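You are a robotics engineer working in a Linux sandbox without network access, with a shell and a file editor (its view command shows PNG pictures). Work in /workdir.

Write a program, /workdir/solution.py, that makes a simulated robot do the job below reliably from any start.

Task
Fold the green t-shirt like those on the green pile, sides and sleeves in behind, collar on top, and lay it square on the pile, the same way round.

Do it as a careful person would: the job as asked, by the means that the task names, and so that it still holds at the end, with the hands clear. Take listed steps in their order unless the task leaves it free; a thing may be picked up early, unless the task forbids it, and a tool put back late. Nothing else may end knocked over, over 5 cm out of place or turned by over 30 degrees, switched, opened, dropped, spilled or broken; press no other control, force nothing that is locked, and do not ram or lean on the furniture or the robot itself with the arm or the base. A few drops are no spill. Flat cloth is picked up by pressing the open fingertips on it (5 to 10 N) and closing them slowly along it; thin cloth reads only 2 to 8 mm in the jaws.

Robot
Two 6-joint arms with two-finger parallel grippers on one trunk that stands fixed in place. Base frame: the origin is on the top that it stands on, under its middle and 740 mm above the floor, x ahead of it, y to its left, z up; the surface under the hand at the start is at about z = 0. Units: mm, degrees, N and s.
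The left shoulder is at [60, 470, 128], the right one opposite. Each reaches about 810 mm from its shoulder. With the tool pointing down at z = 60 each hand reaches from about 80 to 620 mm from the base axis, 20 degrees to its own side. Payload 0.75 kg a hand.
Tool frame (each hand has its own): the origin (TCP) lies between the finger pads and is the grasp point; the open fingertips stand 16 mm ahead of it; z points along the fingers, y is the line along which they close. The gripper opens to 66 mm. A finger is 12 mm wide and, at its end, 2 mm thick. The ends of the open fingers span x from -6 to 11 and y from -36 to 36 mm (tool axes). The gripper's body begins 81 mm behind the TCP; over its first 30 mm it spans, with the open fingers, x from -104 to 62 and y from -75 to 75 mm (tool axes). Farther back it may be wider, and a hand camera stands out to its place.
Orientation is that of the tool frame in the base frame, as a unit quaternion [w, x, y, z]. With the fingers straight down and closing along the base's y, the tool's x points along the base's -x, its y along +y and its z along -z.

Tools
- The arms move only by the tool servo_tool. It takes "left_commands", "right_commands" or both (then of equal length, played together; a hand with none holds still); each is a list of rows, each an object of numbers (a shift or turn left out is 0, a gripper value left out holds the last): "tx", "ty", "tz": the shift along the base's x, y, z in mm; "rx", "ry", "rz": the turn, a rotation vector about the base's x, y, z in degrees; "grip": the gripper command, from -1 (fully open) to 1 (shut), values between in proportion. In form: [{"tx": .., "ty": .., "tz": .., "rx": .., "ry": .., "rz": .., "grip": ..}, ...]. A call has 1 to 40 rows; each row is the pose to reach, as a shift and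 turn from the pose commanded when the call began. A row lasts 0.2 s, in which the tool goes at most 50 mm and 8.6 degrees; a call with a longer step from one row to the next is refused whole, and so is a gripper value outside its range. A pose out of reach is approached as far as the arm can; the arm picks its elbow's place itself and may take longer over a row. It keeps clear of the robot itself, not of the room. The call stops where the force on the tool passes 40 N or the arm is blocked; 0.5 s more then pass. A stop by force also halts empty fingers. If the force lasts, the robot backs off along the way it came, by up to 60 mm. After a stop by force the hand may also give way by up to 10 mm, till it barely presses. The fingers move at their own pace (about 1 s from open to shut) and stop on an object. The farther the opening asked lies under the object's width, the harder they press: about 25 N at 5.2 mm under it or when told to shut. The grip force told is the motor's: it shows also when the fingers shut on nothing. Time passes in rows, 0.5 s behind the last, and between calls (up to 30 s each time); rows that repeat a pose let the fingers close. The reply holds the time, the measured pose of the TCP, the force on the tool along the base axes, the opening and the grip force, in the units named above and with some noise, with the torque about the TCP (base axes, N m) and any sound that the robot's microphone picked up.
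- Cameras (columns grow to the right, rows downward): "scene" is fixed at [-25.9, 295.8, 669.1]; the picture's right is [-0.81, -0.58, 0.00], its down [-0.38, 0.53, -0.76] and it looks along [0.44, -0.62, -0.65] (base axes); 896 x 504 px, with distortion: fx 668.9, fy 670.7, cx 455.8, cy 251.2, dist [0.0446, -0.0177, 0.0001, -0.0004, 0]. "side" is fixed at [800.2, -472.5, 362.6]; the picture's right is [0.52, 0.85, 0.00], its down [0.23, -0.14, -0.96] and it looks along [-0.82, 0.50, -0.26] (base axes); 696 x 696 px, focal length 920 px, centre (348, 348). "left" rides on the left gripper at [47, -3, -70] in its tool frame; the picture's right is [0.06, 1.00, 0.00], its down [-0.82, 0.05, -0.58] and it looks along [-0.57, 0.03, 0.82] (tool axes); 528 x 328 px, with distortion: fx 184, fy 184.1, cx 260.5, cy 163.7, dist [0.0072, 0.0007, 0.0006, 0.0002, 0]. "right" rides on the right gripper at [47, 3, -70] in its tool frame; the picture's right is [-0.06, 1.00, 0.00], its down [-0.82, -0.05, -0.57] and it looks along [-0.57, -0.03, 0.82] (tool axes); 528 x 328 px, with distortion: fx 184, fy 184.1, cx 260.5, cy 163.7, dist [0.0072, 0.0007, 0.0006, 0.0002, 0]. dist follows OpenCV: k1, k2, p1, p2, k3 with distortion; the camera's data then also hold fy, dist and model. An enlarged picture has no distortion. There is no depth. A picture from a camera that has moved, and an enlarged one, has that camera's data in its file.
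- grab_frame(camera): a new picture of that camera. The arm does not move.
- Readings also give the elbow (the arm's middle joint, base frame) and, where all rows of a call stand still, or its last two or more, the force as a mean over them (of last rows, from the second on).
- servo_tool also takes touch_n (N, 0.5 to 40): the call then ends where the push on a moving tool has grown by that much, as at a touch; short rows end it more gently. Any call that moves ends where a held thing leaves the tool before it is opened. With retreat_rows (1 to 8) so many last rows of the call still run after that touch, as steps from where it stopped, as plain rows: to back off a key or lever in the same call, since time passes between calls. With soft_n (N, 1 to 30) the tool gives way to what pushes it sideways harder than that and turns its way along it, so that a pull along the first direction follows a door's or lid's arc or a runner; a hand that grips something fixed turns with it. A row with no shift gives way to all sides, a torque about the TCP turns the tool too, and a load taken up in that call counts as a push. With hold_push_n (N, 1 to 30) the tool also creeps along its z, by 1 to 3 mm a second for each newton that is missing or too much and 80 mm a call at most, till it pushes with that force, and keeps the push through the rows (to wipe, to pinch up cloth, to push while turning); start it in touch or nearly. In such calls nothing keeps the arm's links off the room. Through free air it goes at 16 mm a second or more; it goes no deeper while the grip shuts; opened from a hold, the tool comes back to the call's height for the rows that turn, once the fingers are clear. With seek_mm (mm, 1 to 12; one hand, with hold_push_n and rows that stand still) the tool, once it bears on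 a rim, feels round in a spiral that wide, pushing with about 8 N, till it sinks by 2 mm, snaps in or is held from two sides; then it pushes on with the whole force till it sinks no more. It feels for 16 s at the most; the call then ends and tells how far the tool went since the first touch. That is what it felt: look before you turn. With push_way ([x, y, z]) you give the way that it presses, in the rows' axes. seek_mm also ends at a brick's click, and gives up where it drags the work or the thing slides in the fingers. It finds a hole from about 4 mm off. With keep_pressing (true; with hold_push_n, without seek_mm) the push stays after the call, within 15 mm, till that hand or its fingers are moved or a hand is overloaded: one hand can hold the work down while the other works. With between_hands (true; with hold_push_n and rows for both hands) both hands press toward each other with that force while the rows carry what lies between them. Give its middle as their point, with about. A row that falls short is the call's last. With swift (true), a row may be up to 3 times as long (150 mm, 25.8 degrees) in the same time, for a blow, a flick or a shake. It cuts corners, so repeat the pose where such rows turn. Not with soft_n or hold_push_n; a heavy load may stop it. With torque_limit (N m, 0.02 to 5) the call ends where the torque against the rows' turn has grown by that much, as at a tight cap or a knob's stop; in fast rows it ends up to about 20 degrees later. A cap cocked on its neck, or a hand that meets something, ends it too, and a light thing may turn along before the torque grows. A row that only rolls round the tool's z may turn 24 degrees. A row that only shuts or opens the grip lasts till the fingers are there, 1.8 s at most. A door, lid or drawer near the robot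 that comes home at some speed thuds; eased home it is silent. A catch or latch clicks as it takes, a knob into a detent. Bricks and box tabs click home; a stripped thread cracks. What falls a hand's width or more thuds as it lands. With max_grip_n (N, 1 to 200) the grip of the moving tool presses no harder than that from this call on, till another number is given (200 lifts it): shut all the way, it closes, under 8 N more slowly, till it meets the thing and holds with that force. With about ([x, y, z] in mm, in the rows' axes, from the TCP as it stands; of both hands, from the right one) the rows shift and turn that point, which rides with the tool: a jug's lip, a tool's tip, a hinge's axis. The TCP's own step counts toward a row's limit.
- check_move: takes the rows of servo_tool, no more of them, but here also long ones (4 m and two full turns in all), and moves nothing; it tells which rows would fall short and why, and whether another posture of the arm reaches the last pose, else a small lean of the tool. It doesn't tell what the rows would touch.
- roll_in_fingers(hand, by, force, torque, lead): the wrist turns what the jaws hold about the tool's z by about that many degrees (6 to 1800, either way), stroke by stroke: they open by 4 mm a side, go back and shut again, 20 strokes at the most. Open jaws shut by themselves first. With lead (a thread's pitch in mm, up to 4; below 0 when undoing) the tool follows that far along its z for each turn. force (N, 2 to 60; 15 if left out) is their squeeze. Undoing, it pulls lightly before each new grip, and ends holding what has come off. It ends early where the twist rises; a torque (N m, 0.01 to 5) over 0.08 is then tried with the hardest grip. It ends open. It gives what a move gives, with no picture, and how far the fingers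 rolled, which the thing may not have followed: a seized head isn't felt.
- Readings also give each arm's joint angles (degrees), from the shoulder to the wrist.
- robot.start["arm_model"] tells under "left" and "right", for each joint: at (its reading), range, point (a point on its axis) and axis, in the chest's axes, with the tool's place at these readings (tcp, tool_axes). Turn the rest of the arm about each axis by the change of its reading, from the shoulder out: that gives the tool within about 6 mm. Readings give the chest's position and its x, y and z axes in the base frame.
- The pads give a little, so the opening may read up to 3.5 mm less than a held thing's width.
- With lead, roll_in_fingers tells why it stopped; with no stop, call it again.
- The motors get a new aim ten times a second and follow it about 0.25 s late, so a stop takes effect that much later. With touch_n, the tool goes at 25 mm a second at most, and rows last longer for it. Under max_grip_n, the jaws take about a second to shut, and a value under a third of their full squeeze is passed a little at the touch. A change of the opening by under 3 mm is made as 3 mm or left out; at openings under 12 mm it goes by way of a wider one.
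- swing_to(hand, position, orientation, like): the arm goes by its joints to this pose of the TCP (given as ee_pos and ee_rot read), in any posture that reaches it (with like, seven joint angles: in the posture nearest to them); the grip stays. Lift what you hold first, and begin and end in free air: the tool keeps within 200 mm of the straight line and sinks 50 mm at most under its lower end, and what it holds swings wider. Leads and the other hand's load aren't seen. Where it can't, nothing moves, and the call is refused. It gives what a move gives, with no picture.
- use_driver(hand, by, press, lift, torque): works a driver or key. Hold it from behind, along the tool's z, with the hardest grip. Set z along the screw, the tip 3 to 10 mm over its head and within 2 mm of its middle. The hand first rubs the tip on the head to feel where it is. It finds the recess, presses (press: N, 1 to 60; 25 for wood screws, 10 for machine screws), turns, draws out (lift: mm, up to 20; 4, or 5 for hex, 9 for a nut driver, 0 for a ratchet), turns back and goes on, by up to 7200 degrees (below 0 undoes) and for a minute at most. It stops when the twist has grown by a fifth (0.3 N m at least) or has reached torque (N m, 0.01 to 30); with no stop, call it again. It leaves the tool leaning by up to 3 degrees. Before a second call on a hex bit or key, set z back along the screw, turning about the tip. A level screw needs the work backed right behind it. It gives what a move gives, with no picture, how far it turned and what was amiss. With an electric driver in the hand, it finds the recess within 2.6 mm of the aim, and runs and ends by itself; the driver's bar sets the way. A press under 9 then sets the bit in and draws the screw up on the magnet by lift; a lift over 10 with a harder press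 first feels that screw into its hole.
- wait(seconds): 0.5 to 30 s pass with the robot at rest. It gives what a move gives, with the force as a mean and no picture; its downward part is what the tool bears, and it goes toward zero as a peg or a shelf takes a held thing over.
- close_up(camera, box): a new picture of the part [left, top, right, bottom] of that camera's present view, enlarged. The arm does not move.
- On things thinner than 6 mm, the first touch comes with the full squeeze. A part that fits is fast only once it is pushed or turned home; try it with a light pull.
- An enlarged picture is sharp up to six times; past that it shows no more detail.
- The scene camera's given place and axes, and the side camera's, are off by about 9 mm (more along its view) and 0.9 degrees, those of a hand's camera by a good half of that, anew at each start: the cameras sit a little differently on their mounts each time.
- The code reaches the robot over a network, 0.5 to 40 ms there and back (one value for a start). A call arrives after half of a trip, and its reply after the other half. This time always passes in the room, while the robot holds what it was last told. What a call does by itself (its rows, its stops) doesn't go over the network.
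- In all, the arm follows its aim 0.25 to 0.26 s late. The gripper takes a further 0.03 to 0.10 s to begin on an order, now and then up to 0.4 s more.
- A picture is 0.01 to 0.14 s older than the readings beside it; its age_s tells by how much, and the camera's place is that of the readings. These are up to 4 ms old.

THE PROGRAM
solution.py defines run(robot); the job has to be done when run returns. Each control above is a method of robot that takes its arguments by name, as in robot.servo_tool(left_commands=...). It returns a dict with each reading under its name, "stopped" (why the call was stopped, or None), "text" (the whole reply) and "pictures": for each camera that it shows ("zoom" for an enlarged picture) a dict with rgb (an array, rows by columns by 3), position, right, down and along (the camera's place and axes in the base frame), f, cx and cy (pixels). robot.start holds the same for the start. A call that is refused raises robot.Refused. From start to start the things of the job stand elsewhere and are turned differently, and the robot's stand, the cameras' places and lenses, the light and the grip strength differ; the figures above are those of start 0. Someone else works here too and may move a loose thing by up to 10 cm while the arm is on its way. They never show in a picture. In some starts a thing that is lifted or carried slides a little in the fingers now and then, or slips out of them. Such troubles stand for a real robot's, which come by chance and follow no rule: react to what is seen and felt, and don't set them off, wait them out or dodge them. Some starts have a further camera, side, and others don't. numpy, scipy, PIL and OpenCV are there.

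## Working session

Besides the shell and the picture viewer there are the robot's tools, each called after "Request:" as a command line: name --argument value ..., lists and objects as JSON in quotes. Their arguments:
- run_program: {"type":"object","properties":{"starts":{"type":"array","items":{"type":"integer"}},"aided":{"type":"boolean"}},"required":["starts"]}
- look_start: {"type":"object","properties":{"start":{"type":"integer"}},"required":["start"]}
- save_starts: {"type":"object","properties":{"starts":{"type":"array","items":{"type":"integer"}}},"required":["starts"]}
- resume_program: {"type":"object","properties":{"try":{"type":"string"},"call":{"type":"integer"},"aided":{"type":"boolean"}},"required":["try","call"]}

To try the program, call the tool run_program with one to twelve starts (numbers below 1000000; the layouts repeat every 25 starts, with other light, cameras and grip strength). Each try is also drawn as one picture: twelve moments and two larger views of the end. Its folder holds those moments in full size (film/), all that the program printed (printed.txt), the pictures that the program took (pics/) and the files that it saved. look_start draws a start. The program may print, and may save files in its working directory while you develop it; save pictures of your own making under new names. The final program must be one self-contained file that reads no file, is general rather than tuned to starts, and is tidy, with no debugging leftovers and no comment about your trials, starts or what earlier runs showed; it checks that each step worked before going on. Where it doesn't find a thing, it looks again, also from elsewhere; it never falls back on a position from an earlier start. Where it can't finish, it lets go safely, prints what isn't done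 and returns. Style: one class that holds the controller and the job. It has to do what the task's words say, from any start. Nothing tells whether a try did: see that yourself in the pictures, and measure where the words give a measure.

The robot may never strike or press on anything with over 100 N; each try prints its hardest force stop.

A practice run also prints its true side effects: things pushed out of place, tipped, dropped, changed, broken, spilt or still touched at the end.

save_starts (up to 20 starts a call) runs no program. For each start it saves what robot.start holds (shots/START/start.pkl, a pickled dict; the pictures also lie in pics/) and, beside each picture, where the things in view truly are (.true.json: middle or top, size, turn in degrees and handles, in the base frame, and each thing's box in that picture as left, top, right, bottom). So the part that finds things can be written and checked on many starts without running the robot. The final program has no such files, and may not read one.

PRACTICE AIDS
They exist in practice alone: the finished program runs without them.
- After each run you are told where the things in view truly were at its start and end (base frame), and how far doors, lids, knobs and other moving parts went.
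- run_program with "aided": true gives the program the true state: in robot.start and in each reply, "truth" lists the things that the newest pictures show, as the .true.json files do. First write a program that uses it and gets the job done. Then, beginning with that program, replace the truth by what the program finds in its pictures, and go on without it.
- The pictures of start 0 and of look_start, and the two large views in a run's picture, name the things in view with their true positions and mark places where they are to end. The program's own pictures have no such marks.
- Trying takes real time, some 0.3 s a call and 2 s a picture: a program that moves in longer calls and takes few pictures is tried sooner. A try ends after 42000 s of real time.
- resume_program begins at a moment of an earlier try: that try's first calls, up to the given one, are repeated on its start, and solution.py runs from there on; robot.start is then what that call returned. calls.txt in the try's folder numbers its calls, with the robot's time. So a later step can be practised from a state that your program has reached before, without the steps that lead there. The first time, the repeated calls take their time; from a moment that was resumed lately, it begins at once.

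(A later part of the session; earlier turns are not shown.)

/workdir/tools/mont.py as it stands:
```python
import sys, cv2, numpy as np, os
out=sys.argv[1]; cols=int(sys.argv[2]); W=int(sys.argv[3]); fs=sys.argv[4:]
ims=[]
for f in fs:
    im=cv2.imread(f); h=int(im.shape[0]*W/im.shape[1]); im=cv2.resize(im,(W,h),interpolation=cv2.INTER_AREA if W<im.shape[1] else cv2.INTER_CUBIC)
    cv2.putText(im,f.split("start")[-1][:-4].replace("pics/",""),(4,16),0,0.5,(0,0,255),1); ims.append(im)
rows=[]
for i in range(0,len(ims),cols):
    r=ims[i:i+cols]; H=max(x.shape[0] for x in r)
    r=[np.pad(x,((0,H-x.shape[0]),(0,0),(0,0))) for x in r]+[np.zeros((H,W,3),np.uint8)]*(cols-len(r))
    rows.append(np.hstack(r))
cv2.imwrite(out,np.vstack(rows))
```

View /workdir/view/m.png

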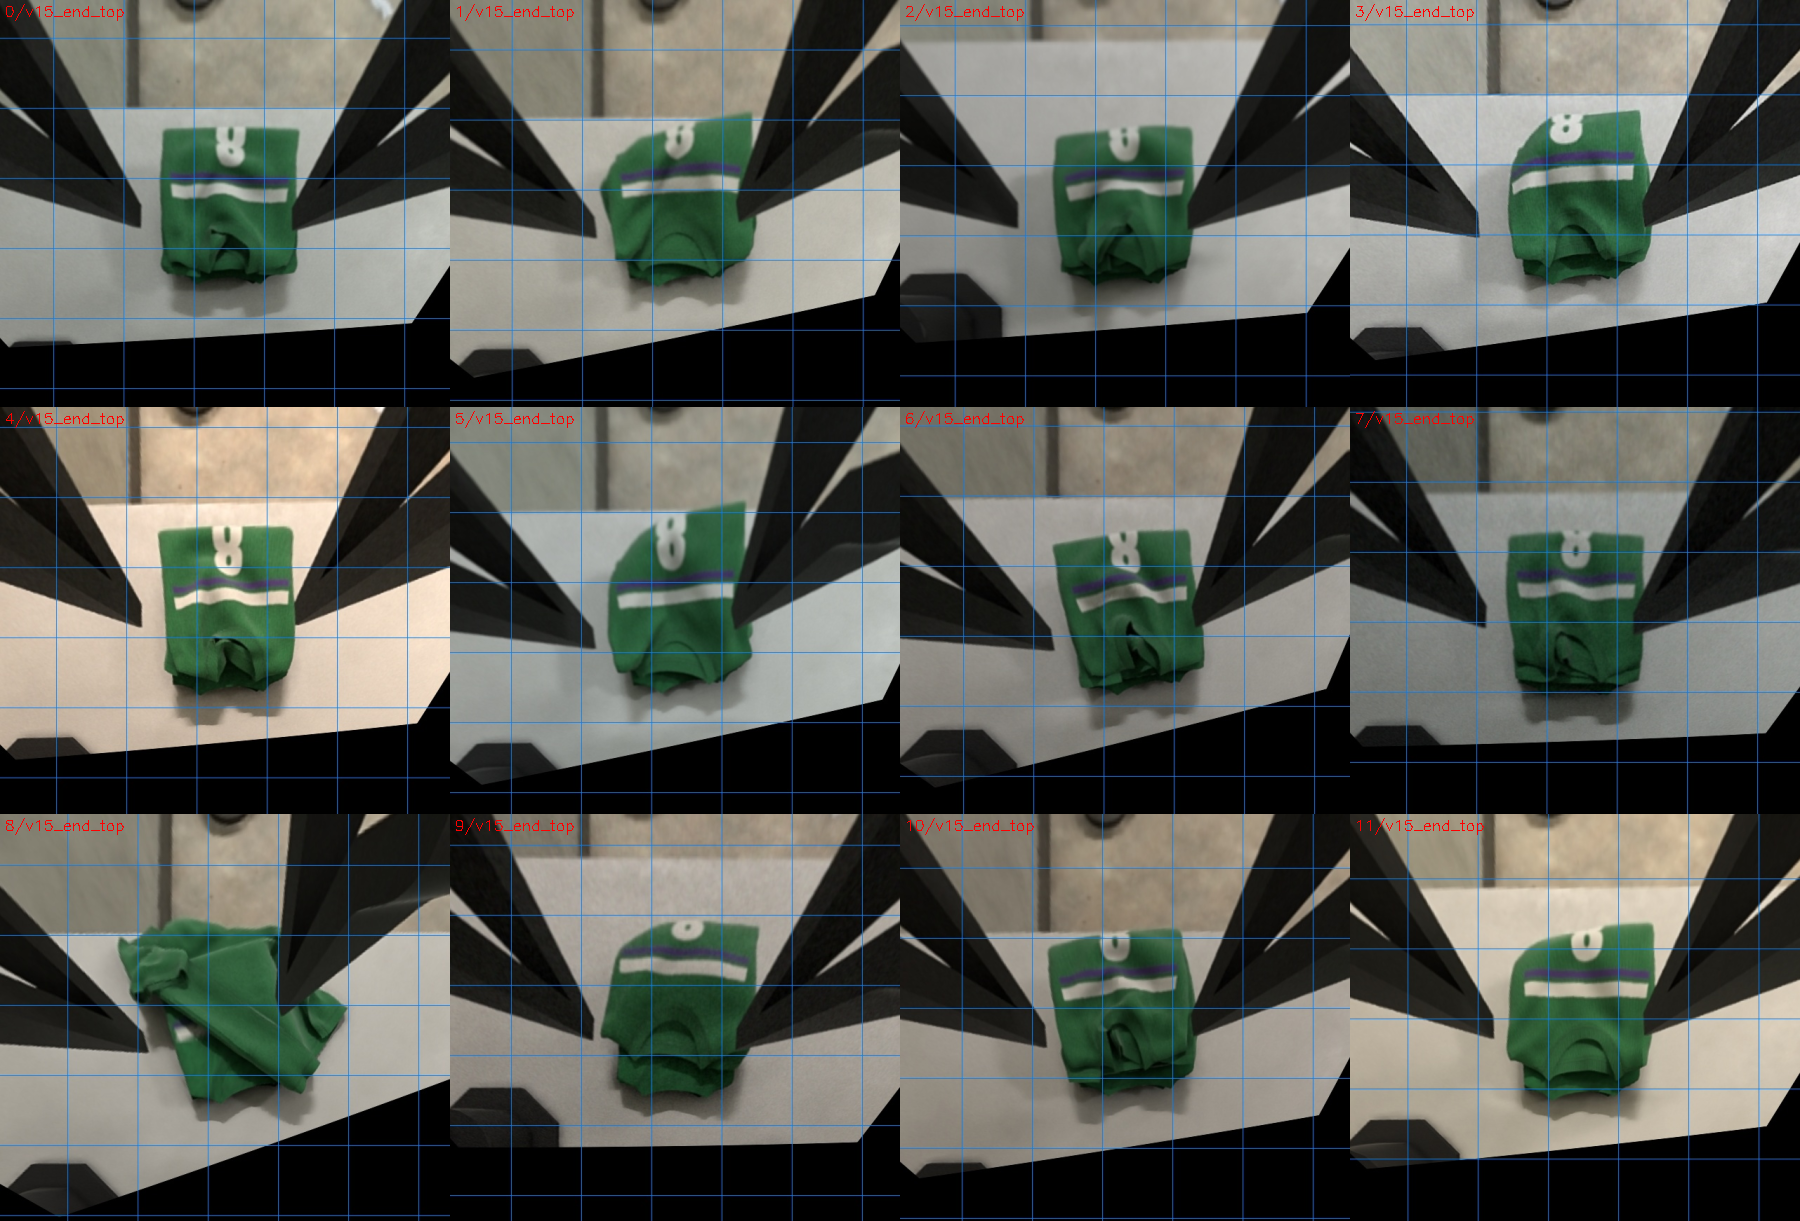

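View /workdir/view/m2.png

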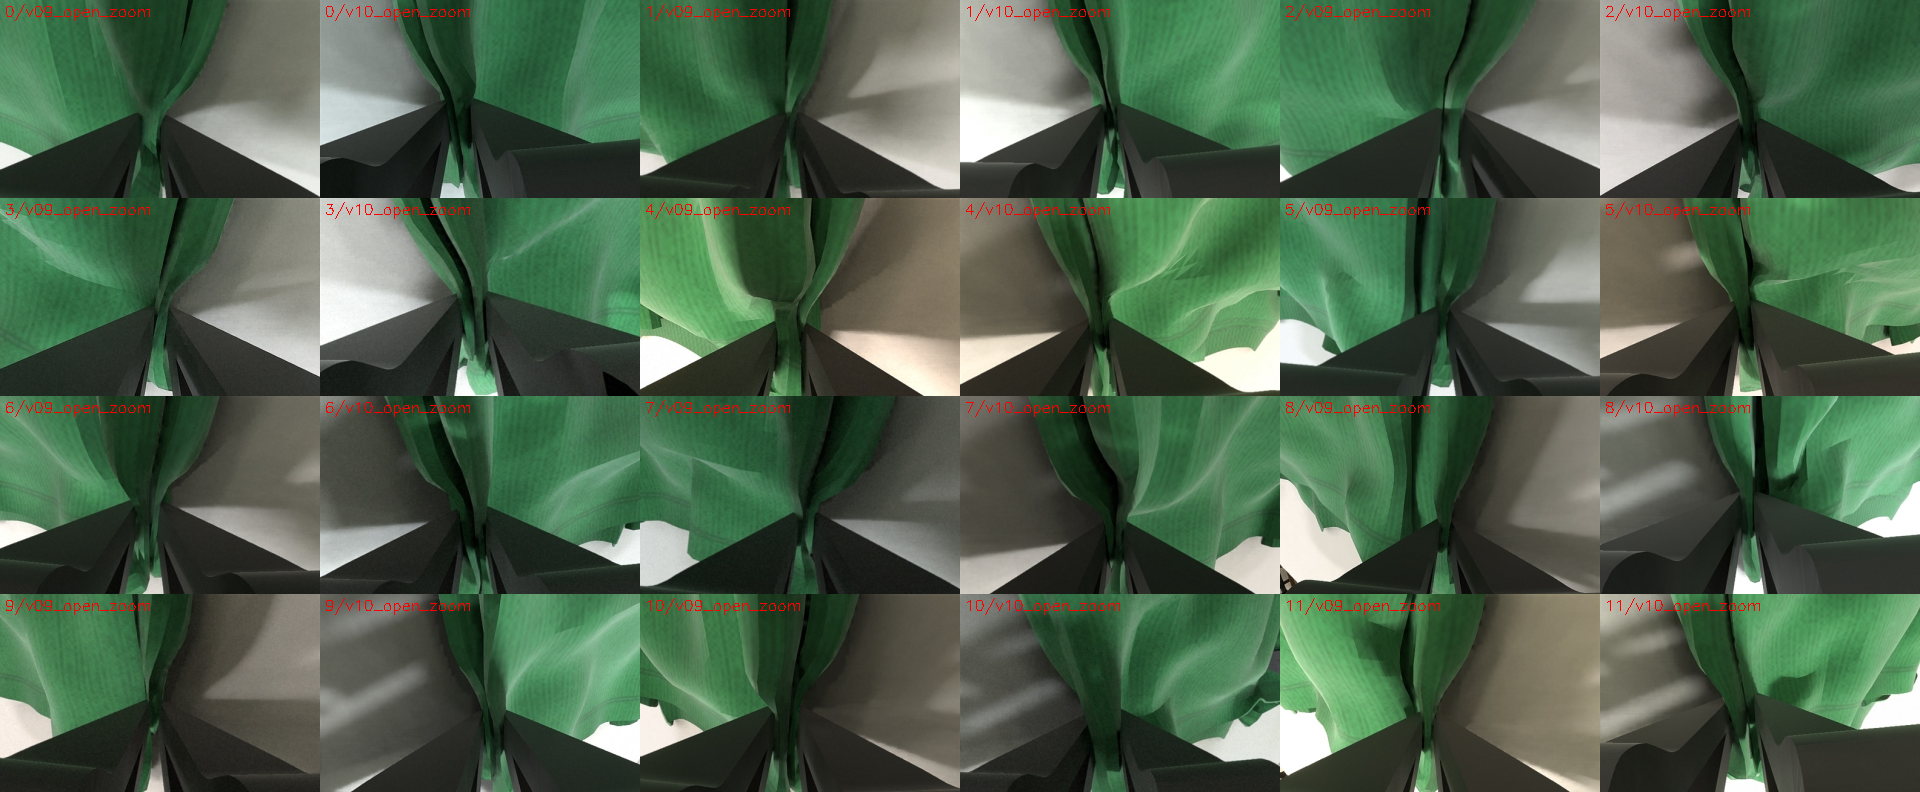

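```bash
cd /workdir; cat > tools/crop.py <<'E'
import sys, cv2, numpy as np
# crop.py out cols scale x0 y0 x1 y1 files
out=sys.argv[1]; cols=int(sys.argv[2]); sc=float(sys.argv[3]); x0,y0,x1,y1=map(int,sys.argv[4:8]); ims=[]
for f in sys.argv[8:]:
    im=cv2.imread(f)[y0:y1,x0:x1]; im=cv2.resize(im,None,fx=sc,fy=sc,interpolation=cv2.INTER_CUBIC if sc>1 else cv2.INTER_AREA)
    im=np.uint8(255*(im/255.)**.75); cv2.putText(im,f.split("start")[-1][:-4],(4,16),0,0.5,(0,0,255),1); ims.append(im)
while len(ims)%cols: ims.append(ims[0]*0)
cv2.imwrite(out,np.vstack([np.hstack(ims[i:i+cols]) for i in range(0,len(ims),cols)]))
E
cat > tools/f.sh <<'E'
f(){ r=$1; n=$2; for d in $(ls -d /workdir/runs/${r}_start* | sort -t t -k3 -n); do ls $d/v*_$n.jpg 2>/dev/null; done; }
E
. tools/f.sh; python tools/crop.py view/m.png 6 1.1 190 250 460 540 $(f 014 H_top); python tools/crop.py view/m2.png 6 0.9 190 40 460 540 $(f 014 R_top); for i in 0 1 2 3 4 5 6 7 8 9 10 11; do echo == $i $(grep -E "^tip" runs/014_start$i/log.txt); grep -E "TRUTH [RH] " runs/014_start$i/log.txt; grep -A40 "PILE zone" runs/014_start$i/log.txt | grep "n=12" | cut -c12-170 | head -2; done
```

```text
== 0 tip 116.66666666666666 222.66666666666666 100.0 -98.0
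  TRUTH R [[504.0, -57.0, 11.0], [509.0, -146.0, 9.0], [157.0, -73.0, 33.0], [166.0, -107.0, 25.0]] [80.0, -102.0, 2.0] 35.0
  TRUTH H [[86.0, -57.0, 6.0], [84.0, -165.0, 16.0], [157.0, -75.0, 22.0], [168.0, -111.0, 20.0]] [87.0, -106.0, 2.0] 36.0
110 n=12 l want [383.9 -98.8   5.9   1.    0.4 -22. ] err [ 7.   0.9 -0.5  0.6  0.5 -1. ] F [-5.5, 8.6, 7.7] w 7.0 17.1 
110 n=12 r want [ 386.6 -254.3    5.9    1.    -0.4   22. ] err [-1.2 -0.5  0.8  0.2 -0.   0.4] F [-3.3, -2.8, 8.7] w 6.6 15.8 
== 1 tip 111.33333333333333 213.33333333333331 102.0 -98.0
  TRUTH R [[503.0, -46.0, 8.0], [506.0, -158.0, 8.0], [153.0, -76.0, 24.0], [157.0, -112.0, 23.0]] [79.0, -110.0, 2.0] 30.0
  TRUTH H [[91.0, -63.0, 18.0], [103.0, -172.0, 22.0], [159.0, -80.0, 13.0], [163.0, -115.0, 21.0]] [87.0, -110.0, 2.0] 40.0
145 n=12 l want [380.3 -98.3   5.9  -3.5  -1.3 -22. ] err [ 7.2  3.8 -1.1  0.1  0.1 -0.8] F [-4.4, 7.9, 5.5] w 3.4 28.2 
145 n=12 r want [ 370.7 -255.5    5.9   -3.5    1.3   22. ] err [-0.3 -0.8  2.3 -0.4  0.2  0.2] F [-1.9, -2.7, 5.7] w 4.6 28.1 
== 2 tip 119.33333333333333 223.33333333333331 102.0 -104.0
  TRUTH R [[501.0, -68.0, 12.0], [499.0, -133.0, 7.0], [144.0, -70.0, 25.0], [152.0, -102.0, 22.0]] [80.0, -99.0, 2.0] 30.0
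  TRUTH H [[80.0, -69.0, 11.0], [89.0, -147.0, 17.0], [138.0, -75.0, 12.0], [152.0, -105.0, 19.0]] [80.0, -101.0, 2.0] 38.0
098 n=12 l want [ 376.5 -107.8    5.9   -1.    -0.4  -22. ] err [ 3.7  1.9 -4.5 -0.   0.1 -0.7] F [-5.9, 8.8, 5.8] w 5.2 20.1 
098 n=12 r want [ 374.  -251.4    5.9   -1.     0.4   22. ] err [ 0.4 -3.8 -1.6 -0.  -0.3  0.2] F [-3.7, -3.7, 7.3] w 4.8 20.2 
== 3 tip 118.66666666666666 222.66666666666666 98.0 -98.0
  TRUTH R [[503.0, -57.0, 10.0], [499.0, -119.0, 7.0], [152.0, -48.0, 26.0], [156.0, -106.0, 18.0]] [79.0, -99.0, 2.0] 26.0
  TRUTH H [[84.0, -69.0, 5.0], [79.0, -122.0, 16.0], [150.0, -49.0, 13.0], [159.0, -108.0, 17.0]] [81.0, -99.0, 2.0] 38.0
070 n=12 l want [ 377.7 -106.2    5.9    0.    -0.   -22. ] err [ 8.6  3.7 -5.6  0.2  0.1 -0.3] F [-2.2, 5.4, 7.0] w 3.8 21.4 
070 n=12 r want [ 377.7 -239.8    5.9    0.    -0.    22. ] err [-0.8 -2.4 -1.7  0.1  0.3  0.3] F [-2.9, -4.4, 8.1] w 6.9 12.7 
== 4 tip 118.66666666666666 222.66666666666666 90.0 -90.0
  TRUTH R [[504.0, -66.0, 8.0], [507.0, -156.0, 8.0], [148.0, -76.0, 29.0], [164.0, -87.0, 11.0]] [79.0, -99.0, 2.0] 35.0
  TRUTH H [[81.0, -78.0, 16.0], [106.0, -172.0, 41.0], [133.0, -77.0, 19.0], [153.0, -85.0, 11.0]] [70.0, -96.0, 2.0] 44.0
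097 n=12 l want [ 373.  -108.9    5.6    3.     1.7  -32. ] err [ 5.1  0.8 -1.1 -0.1  0.3 -0.9] F [-4.0, 7.8, 7.5] w 8.1 17.1 
097 n=12 r want [ 380.2 -245.8    5.6    3.    -1.7   32. ] err [ 1.7 -1.5 -0.7 -0.5  0.5  0.5] F [-0.9, -2.9, 7.8] w 5.0 22.2 
== 5 tip 116.0 220.0 102.0 -102.0
  TRUTH R [[494.0, -72.0, 8.0], [493.0, -103.0, 7.0], [138.0, -65.0, 19.0], [143.0, -102.0, 19.0]] [77.0, -105.0, 2.0] 28.0
  TRUTH H [[91.0, -78.0, 13.0], [74.0, -118.0, 11.0], [126.0, -71.0, 11.0], [140.0, -105.0, 17.0]] [75.0, -104.0, 2.0] 42.0
071 n=12 l want [376.4 -93.4   5.6  -1.   -0.6 -32. ] err [ 7.5  3.7  0.5  1.1  0.8 -0.7] F [-3.2, 5.1, 6.2] w 3.5 33.1 
071 n=12 r want [ 373.5 -254.5    5.6   -1.     0.6   32. ] err [-2.  -1.1 -2.  -0.9 -0.1  0.5] F [-3.1, -3.8, 7.2] w 4.0 32.5 
== 6 tip 114.0 218.0 100.0 -94.0
  TRUTH R [[505.0, -60.0, 12.0], [506.0, -139.0, 8.0], [153.0, -64.0, 18.0], [161.0, -135.0, 16.0]] [79.0, -99.0, 2.0] 22.0
  TRUTH H [[90.0, -75.0, 5.0], [83.0, -152.0, 14.0], [152.0, -68.0, 9.0], [164.0, -140.0, 13.0]] [82.0, -101.0, 2.0] 33.0
076 n=12 l want [ 378.8 -109.6    5.6   -1.5   -0.8  -32. ] err [ 7.9  2.4  0.2  0.3  0.7 -1.2] F [-4.0, 7.3, 6.6] w 6.7 19.9 
076 n=12 r want [ 375.4 -240.7    5.6   -1.5    0.8   32. ] err [ 0.8 -1.2  1.  -0.5  0.4  0.7] F [-2.8, -3.8, 8.1] w 6.5 20.6 
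== 7 tip 120.66666666666666 228.66666666666666 102.0 -100.0
  TRUTH R [[504.0, -49.0, 8.0], [503.0, -135.0, 8.0], [147.0, -71.0, 24.0], [154.0, -108.0, 20.0]] [79.0, -102.0, 2.0] 28.0
  TRUTH H [[74.0, -62.0, 13.0], [70.0, -149.0, 7.0], [150.0, -71.0, 14.0], [159.0, -108.0, 18.0]] [86.0, -102.0, 2.0] 32.0
018 n=12 l want [ 385.3 -105.3    5.6   -1.5   -0.8  -32. ] err [ 5.8  1.6  0.7  0.2  0.4 -0.9] F [-4.4, 7.8, 6.7] w 4.9 32.8 
018 n=12 r want [ 381.6 -244.4    5.6   -1.5    0.8   32. ] err [-0.9 -2.2 -1.9 -0.4  0.2  0.6] F [-3.6, -3.3, 5.8] w 4.5 32.7 
== 8 tip 121.33333333333331 227.33333333333331 96.0 -98.0
  TRUTH R [[496.0, -68.0, 12.0], [493.0, -99.0, 7.0], [150.0, -50.0, 34.0], [146.0, -86.0, 19.0]] [78.0, -103.0, 2.0] 34.0
  TRUTH H [[103.0, -77.0, 12.0], [96.0, -106.0, 16.0], [137.0, -47.0, 15.0], [142.0, -88.0, 19.0]] [73.0, -105.0, 2.0] 36.0
093 n=12 l want [378.3 -98.8   6.    0.   -0.  -42. ] err [ 7.   4.3  0.8  0.6  0.6 -0.4] F [-2.7, 6.1, 5.9] w 4.2 16.0 
093 n=12 r want [ 378.3 -249.2    6.     0.    -0.    42. ] err [-0.9 -4.3 -3.8 -0.8  0.3  0.5] F [-2.5, -3.8, 7.9] w 3.4 24.5 
== 9 tip 117.33333333333331 221.33333333333331 100.0 -97.0
  TRUTH R [[502.0, -59.0, 11.0], [502.0, -131.0, 8.0], [157.0, -62.0, 24.0], [158.0, -113.0, 21.0]] [79.0, -101.0, 2.0] 27.0
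  TRUTH H [[83.0, -68.0, 7.0], [71.0, -135.0, 9.0], [154.0, -67.0, 13.0], [167.0, -118.0, 19.0]] [91.0, -103.0, 2.0] 33.0
029 n=12 l want [ 386.2 -100.     6.    -4.    -2.9  -41.9] err [ 7.3  6.3 -3.5  0.9  0.9 -0.7] F [-3.3, 5.8, 5.5] w 2.9 33.3 
029 n=12 r want [ 375.5 -253.1    6.    -4.     2.9   41.9] err [ 0.5 -0.5 -4.  -0.7  0.4  1. ] F [-3.2, -2.7, 8.4] w 6.1 21.3 
== 10 tip 114.0 218.0 100.0 -98.0
  TRUTH R [[499.0, -53.0, 8.0], [508.0, -156.0, 11.0], [159.0, -75.0, 26.0], [167.0, -85.0, 11.0]] [76.0, -105.0, 2.0] 31.0
  TRUTH H [[89.0, -62.0, 14.0], [90.0, -173.0, 20.0], [159.0, -75.0, 21.0], [172.0, -86.0, 9.0]] [84.0, -108.0, 2.0] 35.0
132 n=12 l want [ 376.  -106.8    6.     0.    -0.   -42. ] err [ 3.8  3.1 -1.6  0.6  0.4 -1.1] F [-3.2, 5.7, 8.5] w 7.0 21.0 
132 n=12 r want [ 376.  -241.2    6.     0.    -0.    42. ] err [ 1.3  1.   3.4 -0.5  0.5  0.7] F [-2.2, -1.2, 7.2] w 7.3 21.3 
== 11 tip 119.33333333333333 221.33333333333331 98.0 -99.0
  TRUTH R [[496.0, -88.0, 8.0], [496.0, -118.0, 7.0], [136.0, -79.0, 25.0], [159.0, -98.0, 11.0]] [79.0, -102.0, 2.0] 30.0
  TRUTH H [[87.0, -102.0, 4.0], [91.0, -140.0, 18.0], [128.0, -86.0, 11.0], [158.0, -101.0, 9.0]] [78.0, -103.0, 2.0] 40.0
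099 n=12 l want [ 376.6 -110.7    6.     4.5    3.3  -41.9] err [ 6.9  5.4 -4.7  0.4  0.6 -0.3] F [-3.6, 5.8, 6.6] w 3.5 31.9 
099 n=12 r want [ 387.1 -243.7    6.     4.5   -3.3   41.9] err [ 2.2 -1.4  2.2 -1.   0.9  1. ] F [-0.5, -1.7, 9.3] w 7.4 23.2 
```

View /workdir/view/m.png

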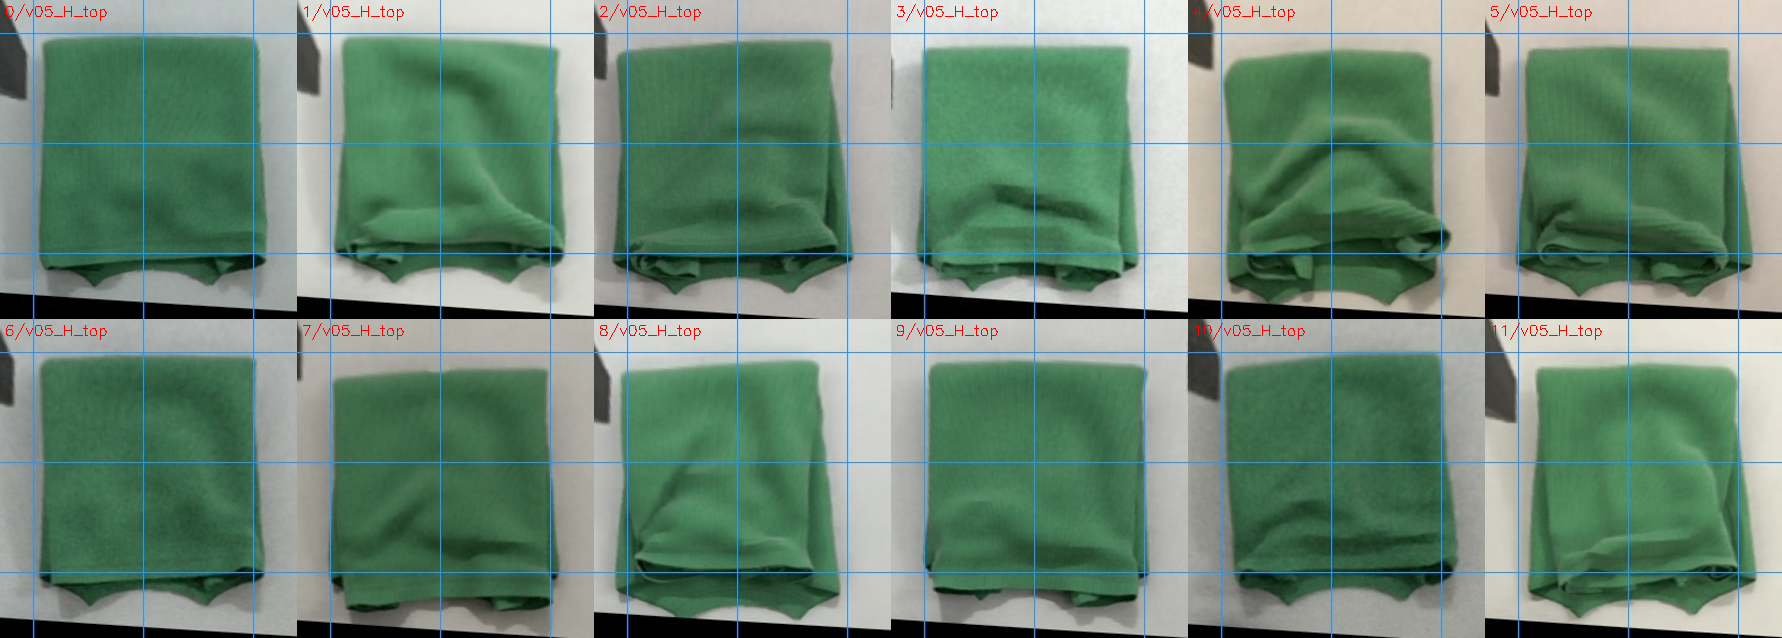

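View /workdir/view/m2.png

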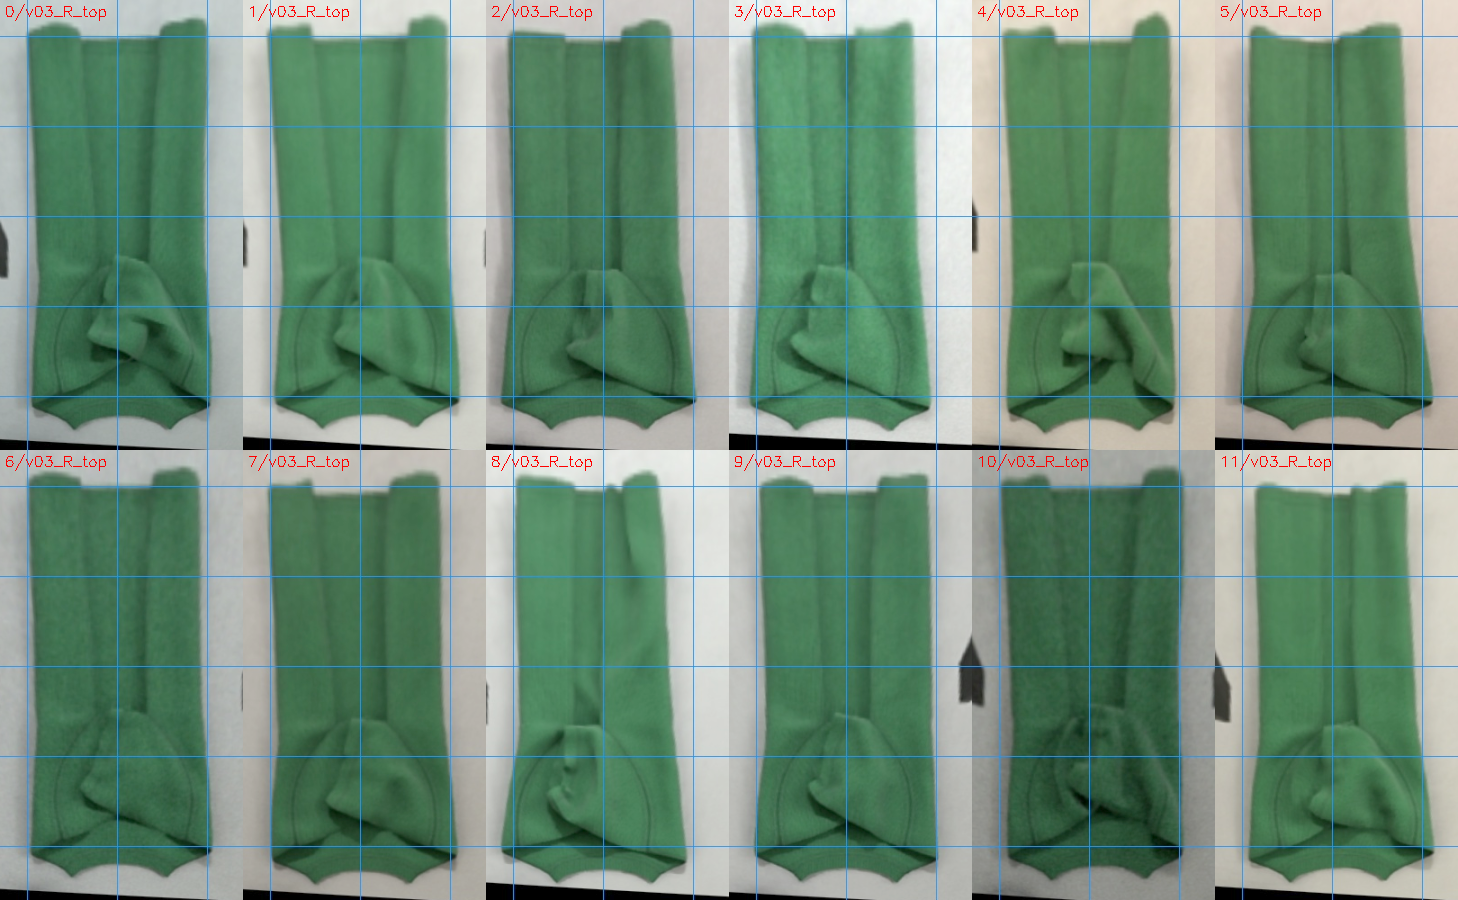

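```bash
cd /workdir; python tools/mont.py view/m.png 3 600 runs/014_start{0,6,7}/v*_{hang,laid,end}_side.jpg; grep -A60 "PILE zone" runs/014_start6/log.txt | cut -c1-190
```

```text
  PILE zone [([337.0, 170.0, 31.0], 101.0, 0), ([334.0, 169.0, 10.0], 98.0, 0)]
spare left 54.58033255683392
spare right 275.6659236754203
t=129.7 r=1006 n=10 l want [379.4 -85.9  42.4  -1.5  -0.8 -32. ] err [-3.  -0.7 -0.5  0.5 -0.4  0.3] F [0.6, -0.9, 1.2] w 61.9 0.0 
t=129.7 r=1006 n=10 r want [ 374.8 -264.4   42.4   -1.5    0.8   32. ] err [-0.6 -2.5  0.7 -0.3  0.3 -0.6] F [1.7, -0.4, 2.8] w 61.9 0.0 
t=130.6 r=1007 n=2 l want [379.4 -85.9  20.4  -1.5  -0.8 -32. ] err [-0.9 -1.   1.3  0.1  0.1 -0. ] F [0.8, -1.5, 1.4] w 61.9 0.0 
t=130.6 r=1007 n=2 r want [ 374.8 -264.4   20.4   -1.5    0.8   32. ] err [ 0.4  0.1 -0.6 -0.3  0.1 -0.3] F [-0.5, -0.2, 2.1] w 61.9 0.0 
t=133.6 r=1076 n=12 l want [ 378.8 -109.6    5.6   -1.5   -0.8  -32. ] err [ 7.9  2.4  0.2  0.3  0.7 -1.2] F [-4.0, 7.3, 6.6] w 6.7 19.9 
t=133.6 r=1076 n=12 r want [ 375.4 -240.7    5.6   -1.5    0.8   32. ] err [ 0.8 -1.2  1.  -0.5  0.4  0.7] F [-2.8, -3.8, 8.1] w 6.5 20.6 
t=139.7 r=1304 n=27 l want [445.3 265.4 237.  -79.   13.7 -70.7] err [ 0.3 -2.8 -3.1 -0.2 -2.1 -0.6] F [-3.9, -0.5, -0.4] w 6.3 18.5 
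t=139.7 r=1304 n=27 r want [473.1 122.1 237.  101.   -8.6  78.1] err [  3.4  -0.2 -10.5  -0.8  -0.1  -1.1] F [-6.4, -6.7, -1.1] w 6.1 19.0 
  TRUTH hang [[462.0, 174.0, 253.0], [447.0, 219.0, 256.0], [461.0, 164.0, 187.0], [460.0, 226.0, 174.0]] [518.0, 201.0, 236.0] 270.0
t=143.7 r=1486 n=16 l want [ 264.1  225.1   58.  -161.     6.3  -32.2] err [ 2.8 -0.5  4.3 -0.2 -1.4  1. ] F [1.4, 0.4, 1.5] w 6.3 18.4 
t=143.7 r=1486 n=16 r want [290.1  91.6  58.  183.   -6.3  32.2] err [ 3.6 -2.4 -3.8 -0.9 -0.4 -1. ] F [-1.3, -3.4, 2.4] w 6.3 20.1 
  TRUTH laid [[254.0, 130.0, 52.0], [239.0, 187.0, 47.0], [349.0, 139.0, 46.0], [337.0, 202.0, 53.0]] [289.0, 163.0, 82.0] 89.0
t=150.5 r=1712 n=7 l want [ 252.7  284.   128.  -161.     6.3  -32.2] err [-4.2  0.9 -1.2 -0.7 -2.6  1.5] F [-1.3, -0.1, -2.6] w 35.7 0.0 
t=150.5 r=1712 n=7 r want [301.5  32.7 128.  183.   -6.3  32.2] err [ -5.   -1.4 -20.9   0.4  -1.9  -2.7] F [0.3, 1.3, -2.4] w 36.3 0.1 
t=156.2 r=1721 n=26 r want [ 300. -420.  280.   20.    0.    0.] err [ 4.2  5.4 17.3  1.3 -2.4 -3.2] F [-1.0, -0.5, -2.3] w 65.9 0.0 
t=156.2 r=1721 n=26 l want [229. 149. 240.  11.   0.   0.] err [ 6.4  1.  -0.8 -0.5 -1.8  1.8] F [-3.0, 4.3, -2.8] w 65.7 0.1 
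  TRUTH end [[250.0, 123.0, 53.0], [235.0, 179.0, 50.0], [347.0, 133.0, 47.0], [336.0, 197.0, 52.0]] [275.0, 155.0, 78.0] 86.0
  PILE end [([334.0, 164.0, 31.0], 101.0, 0), ([332.0, 164.0, 10.0], 98.0, 0)]
```

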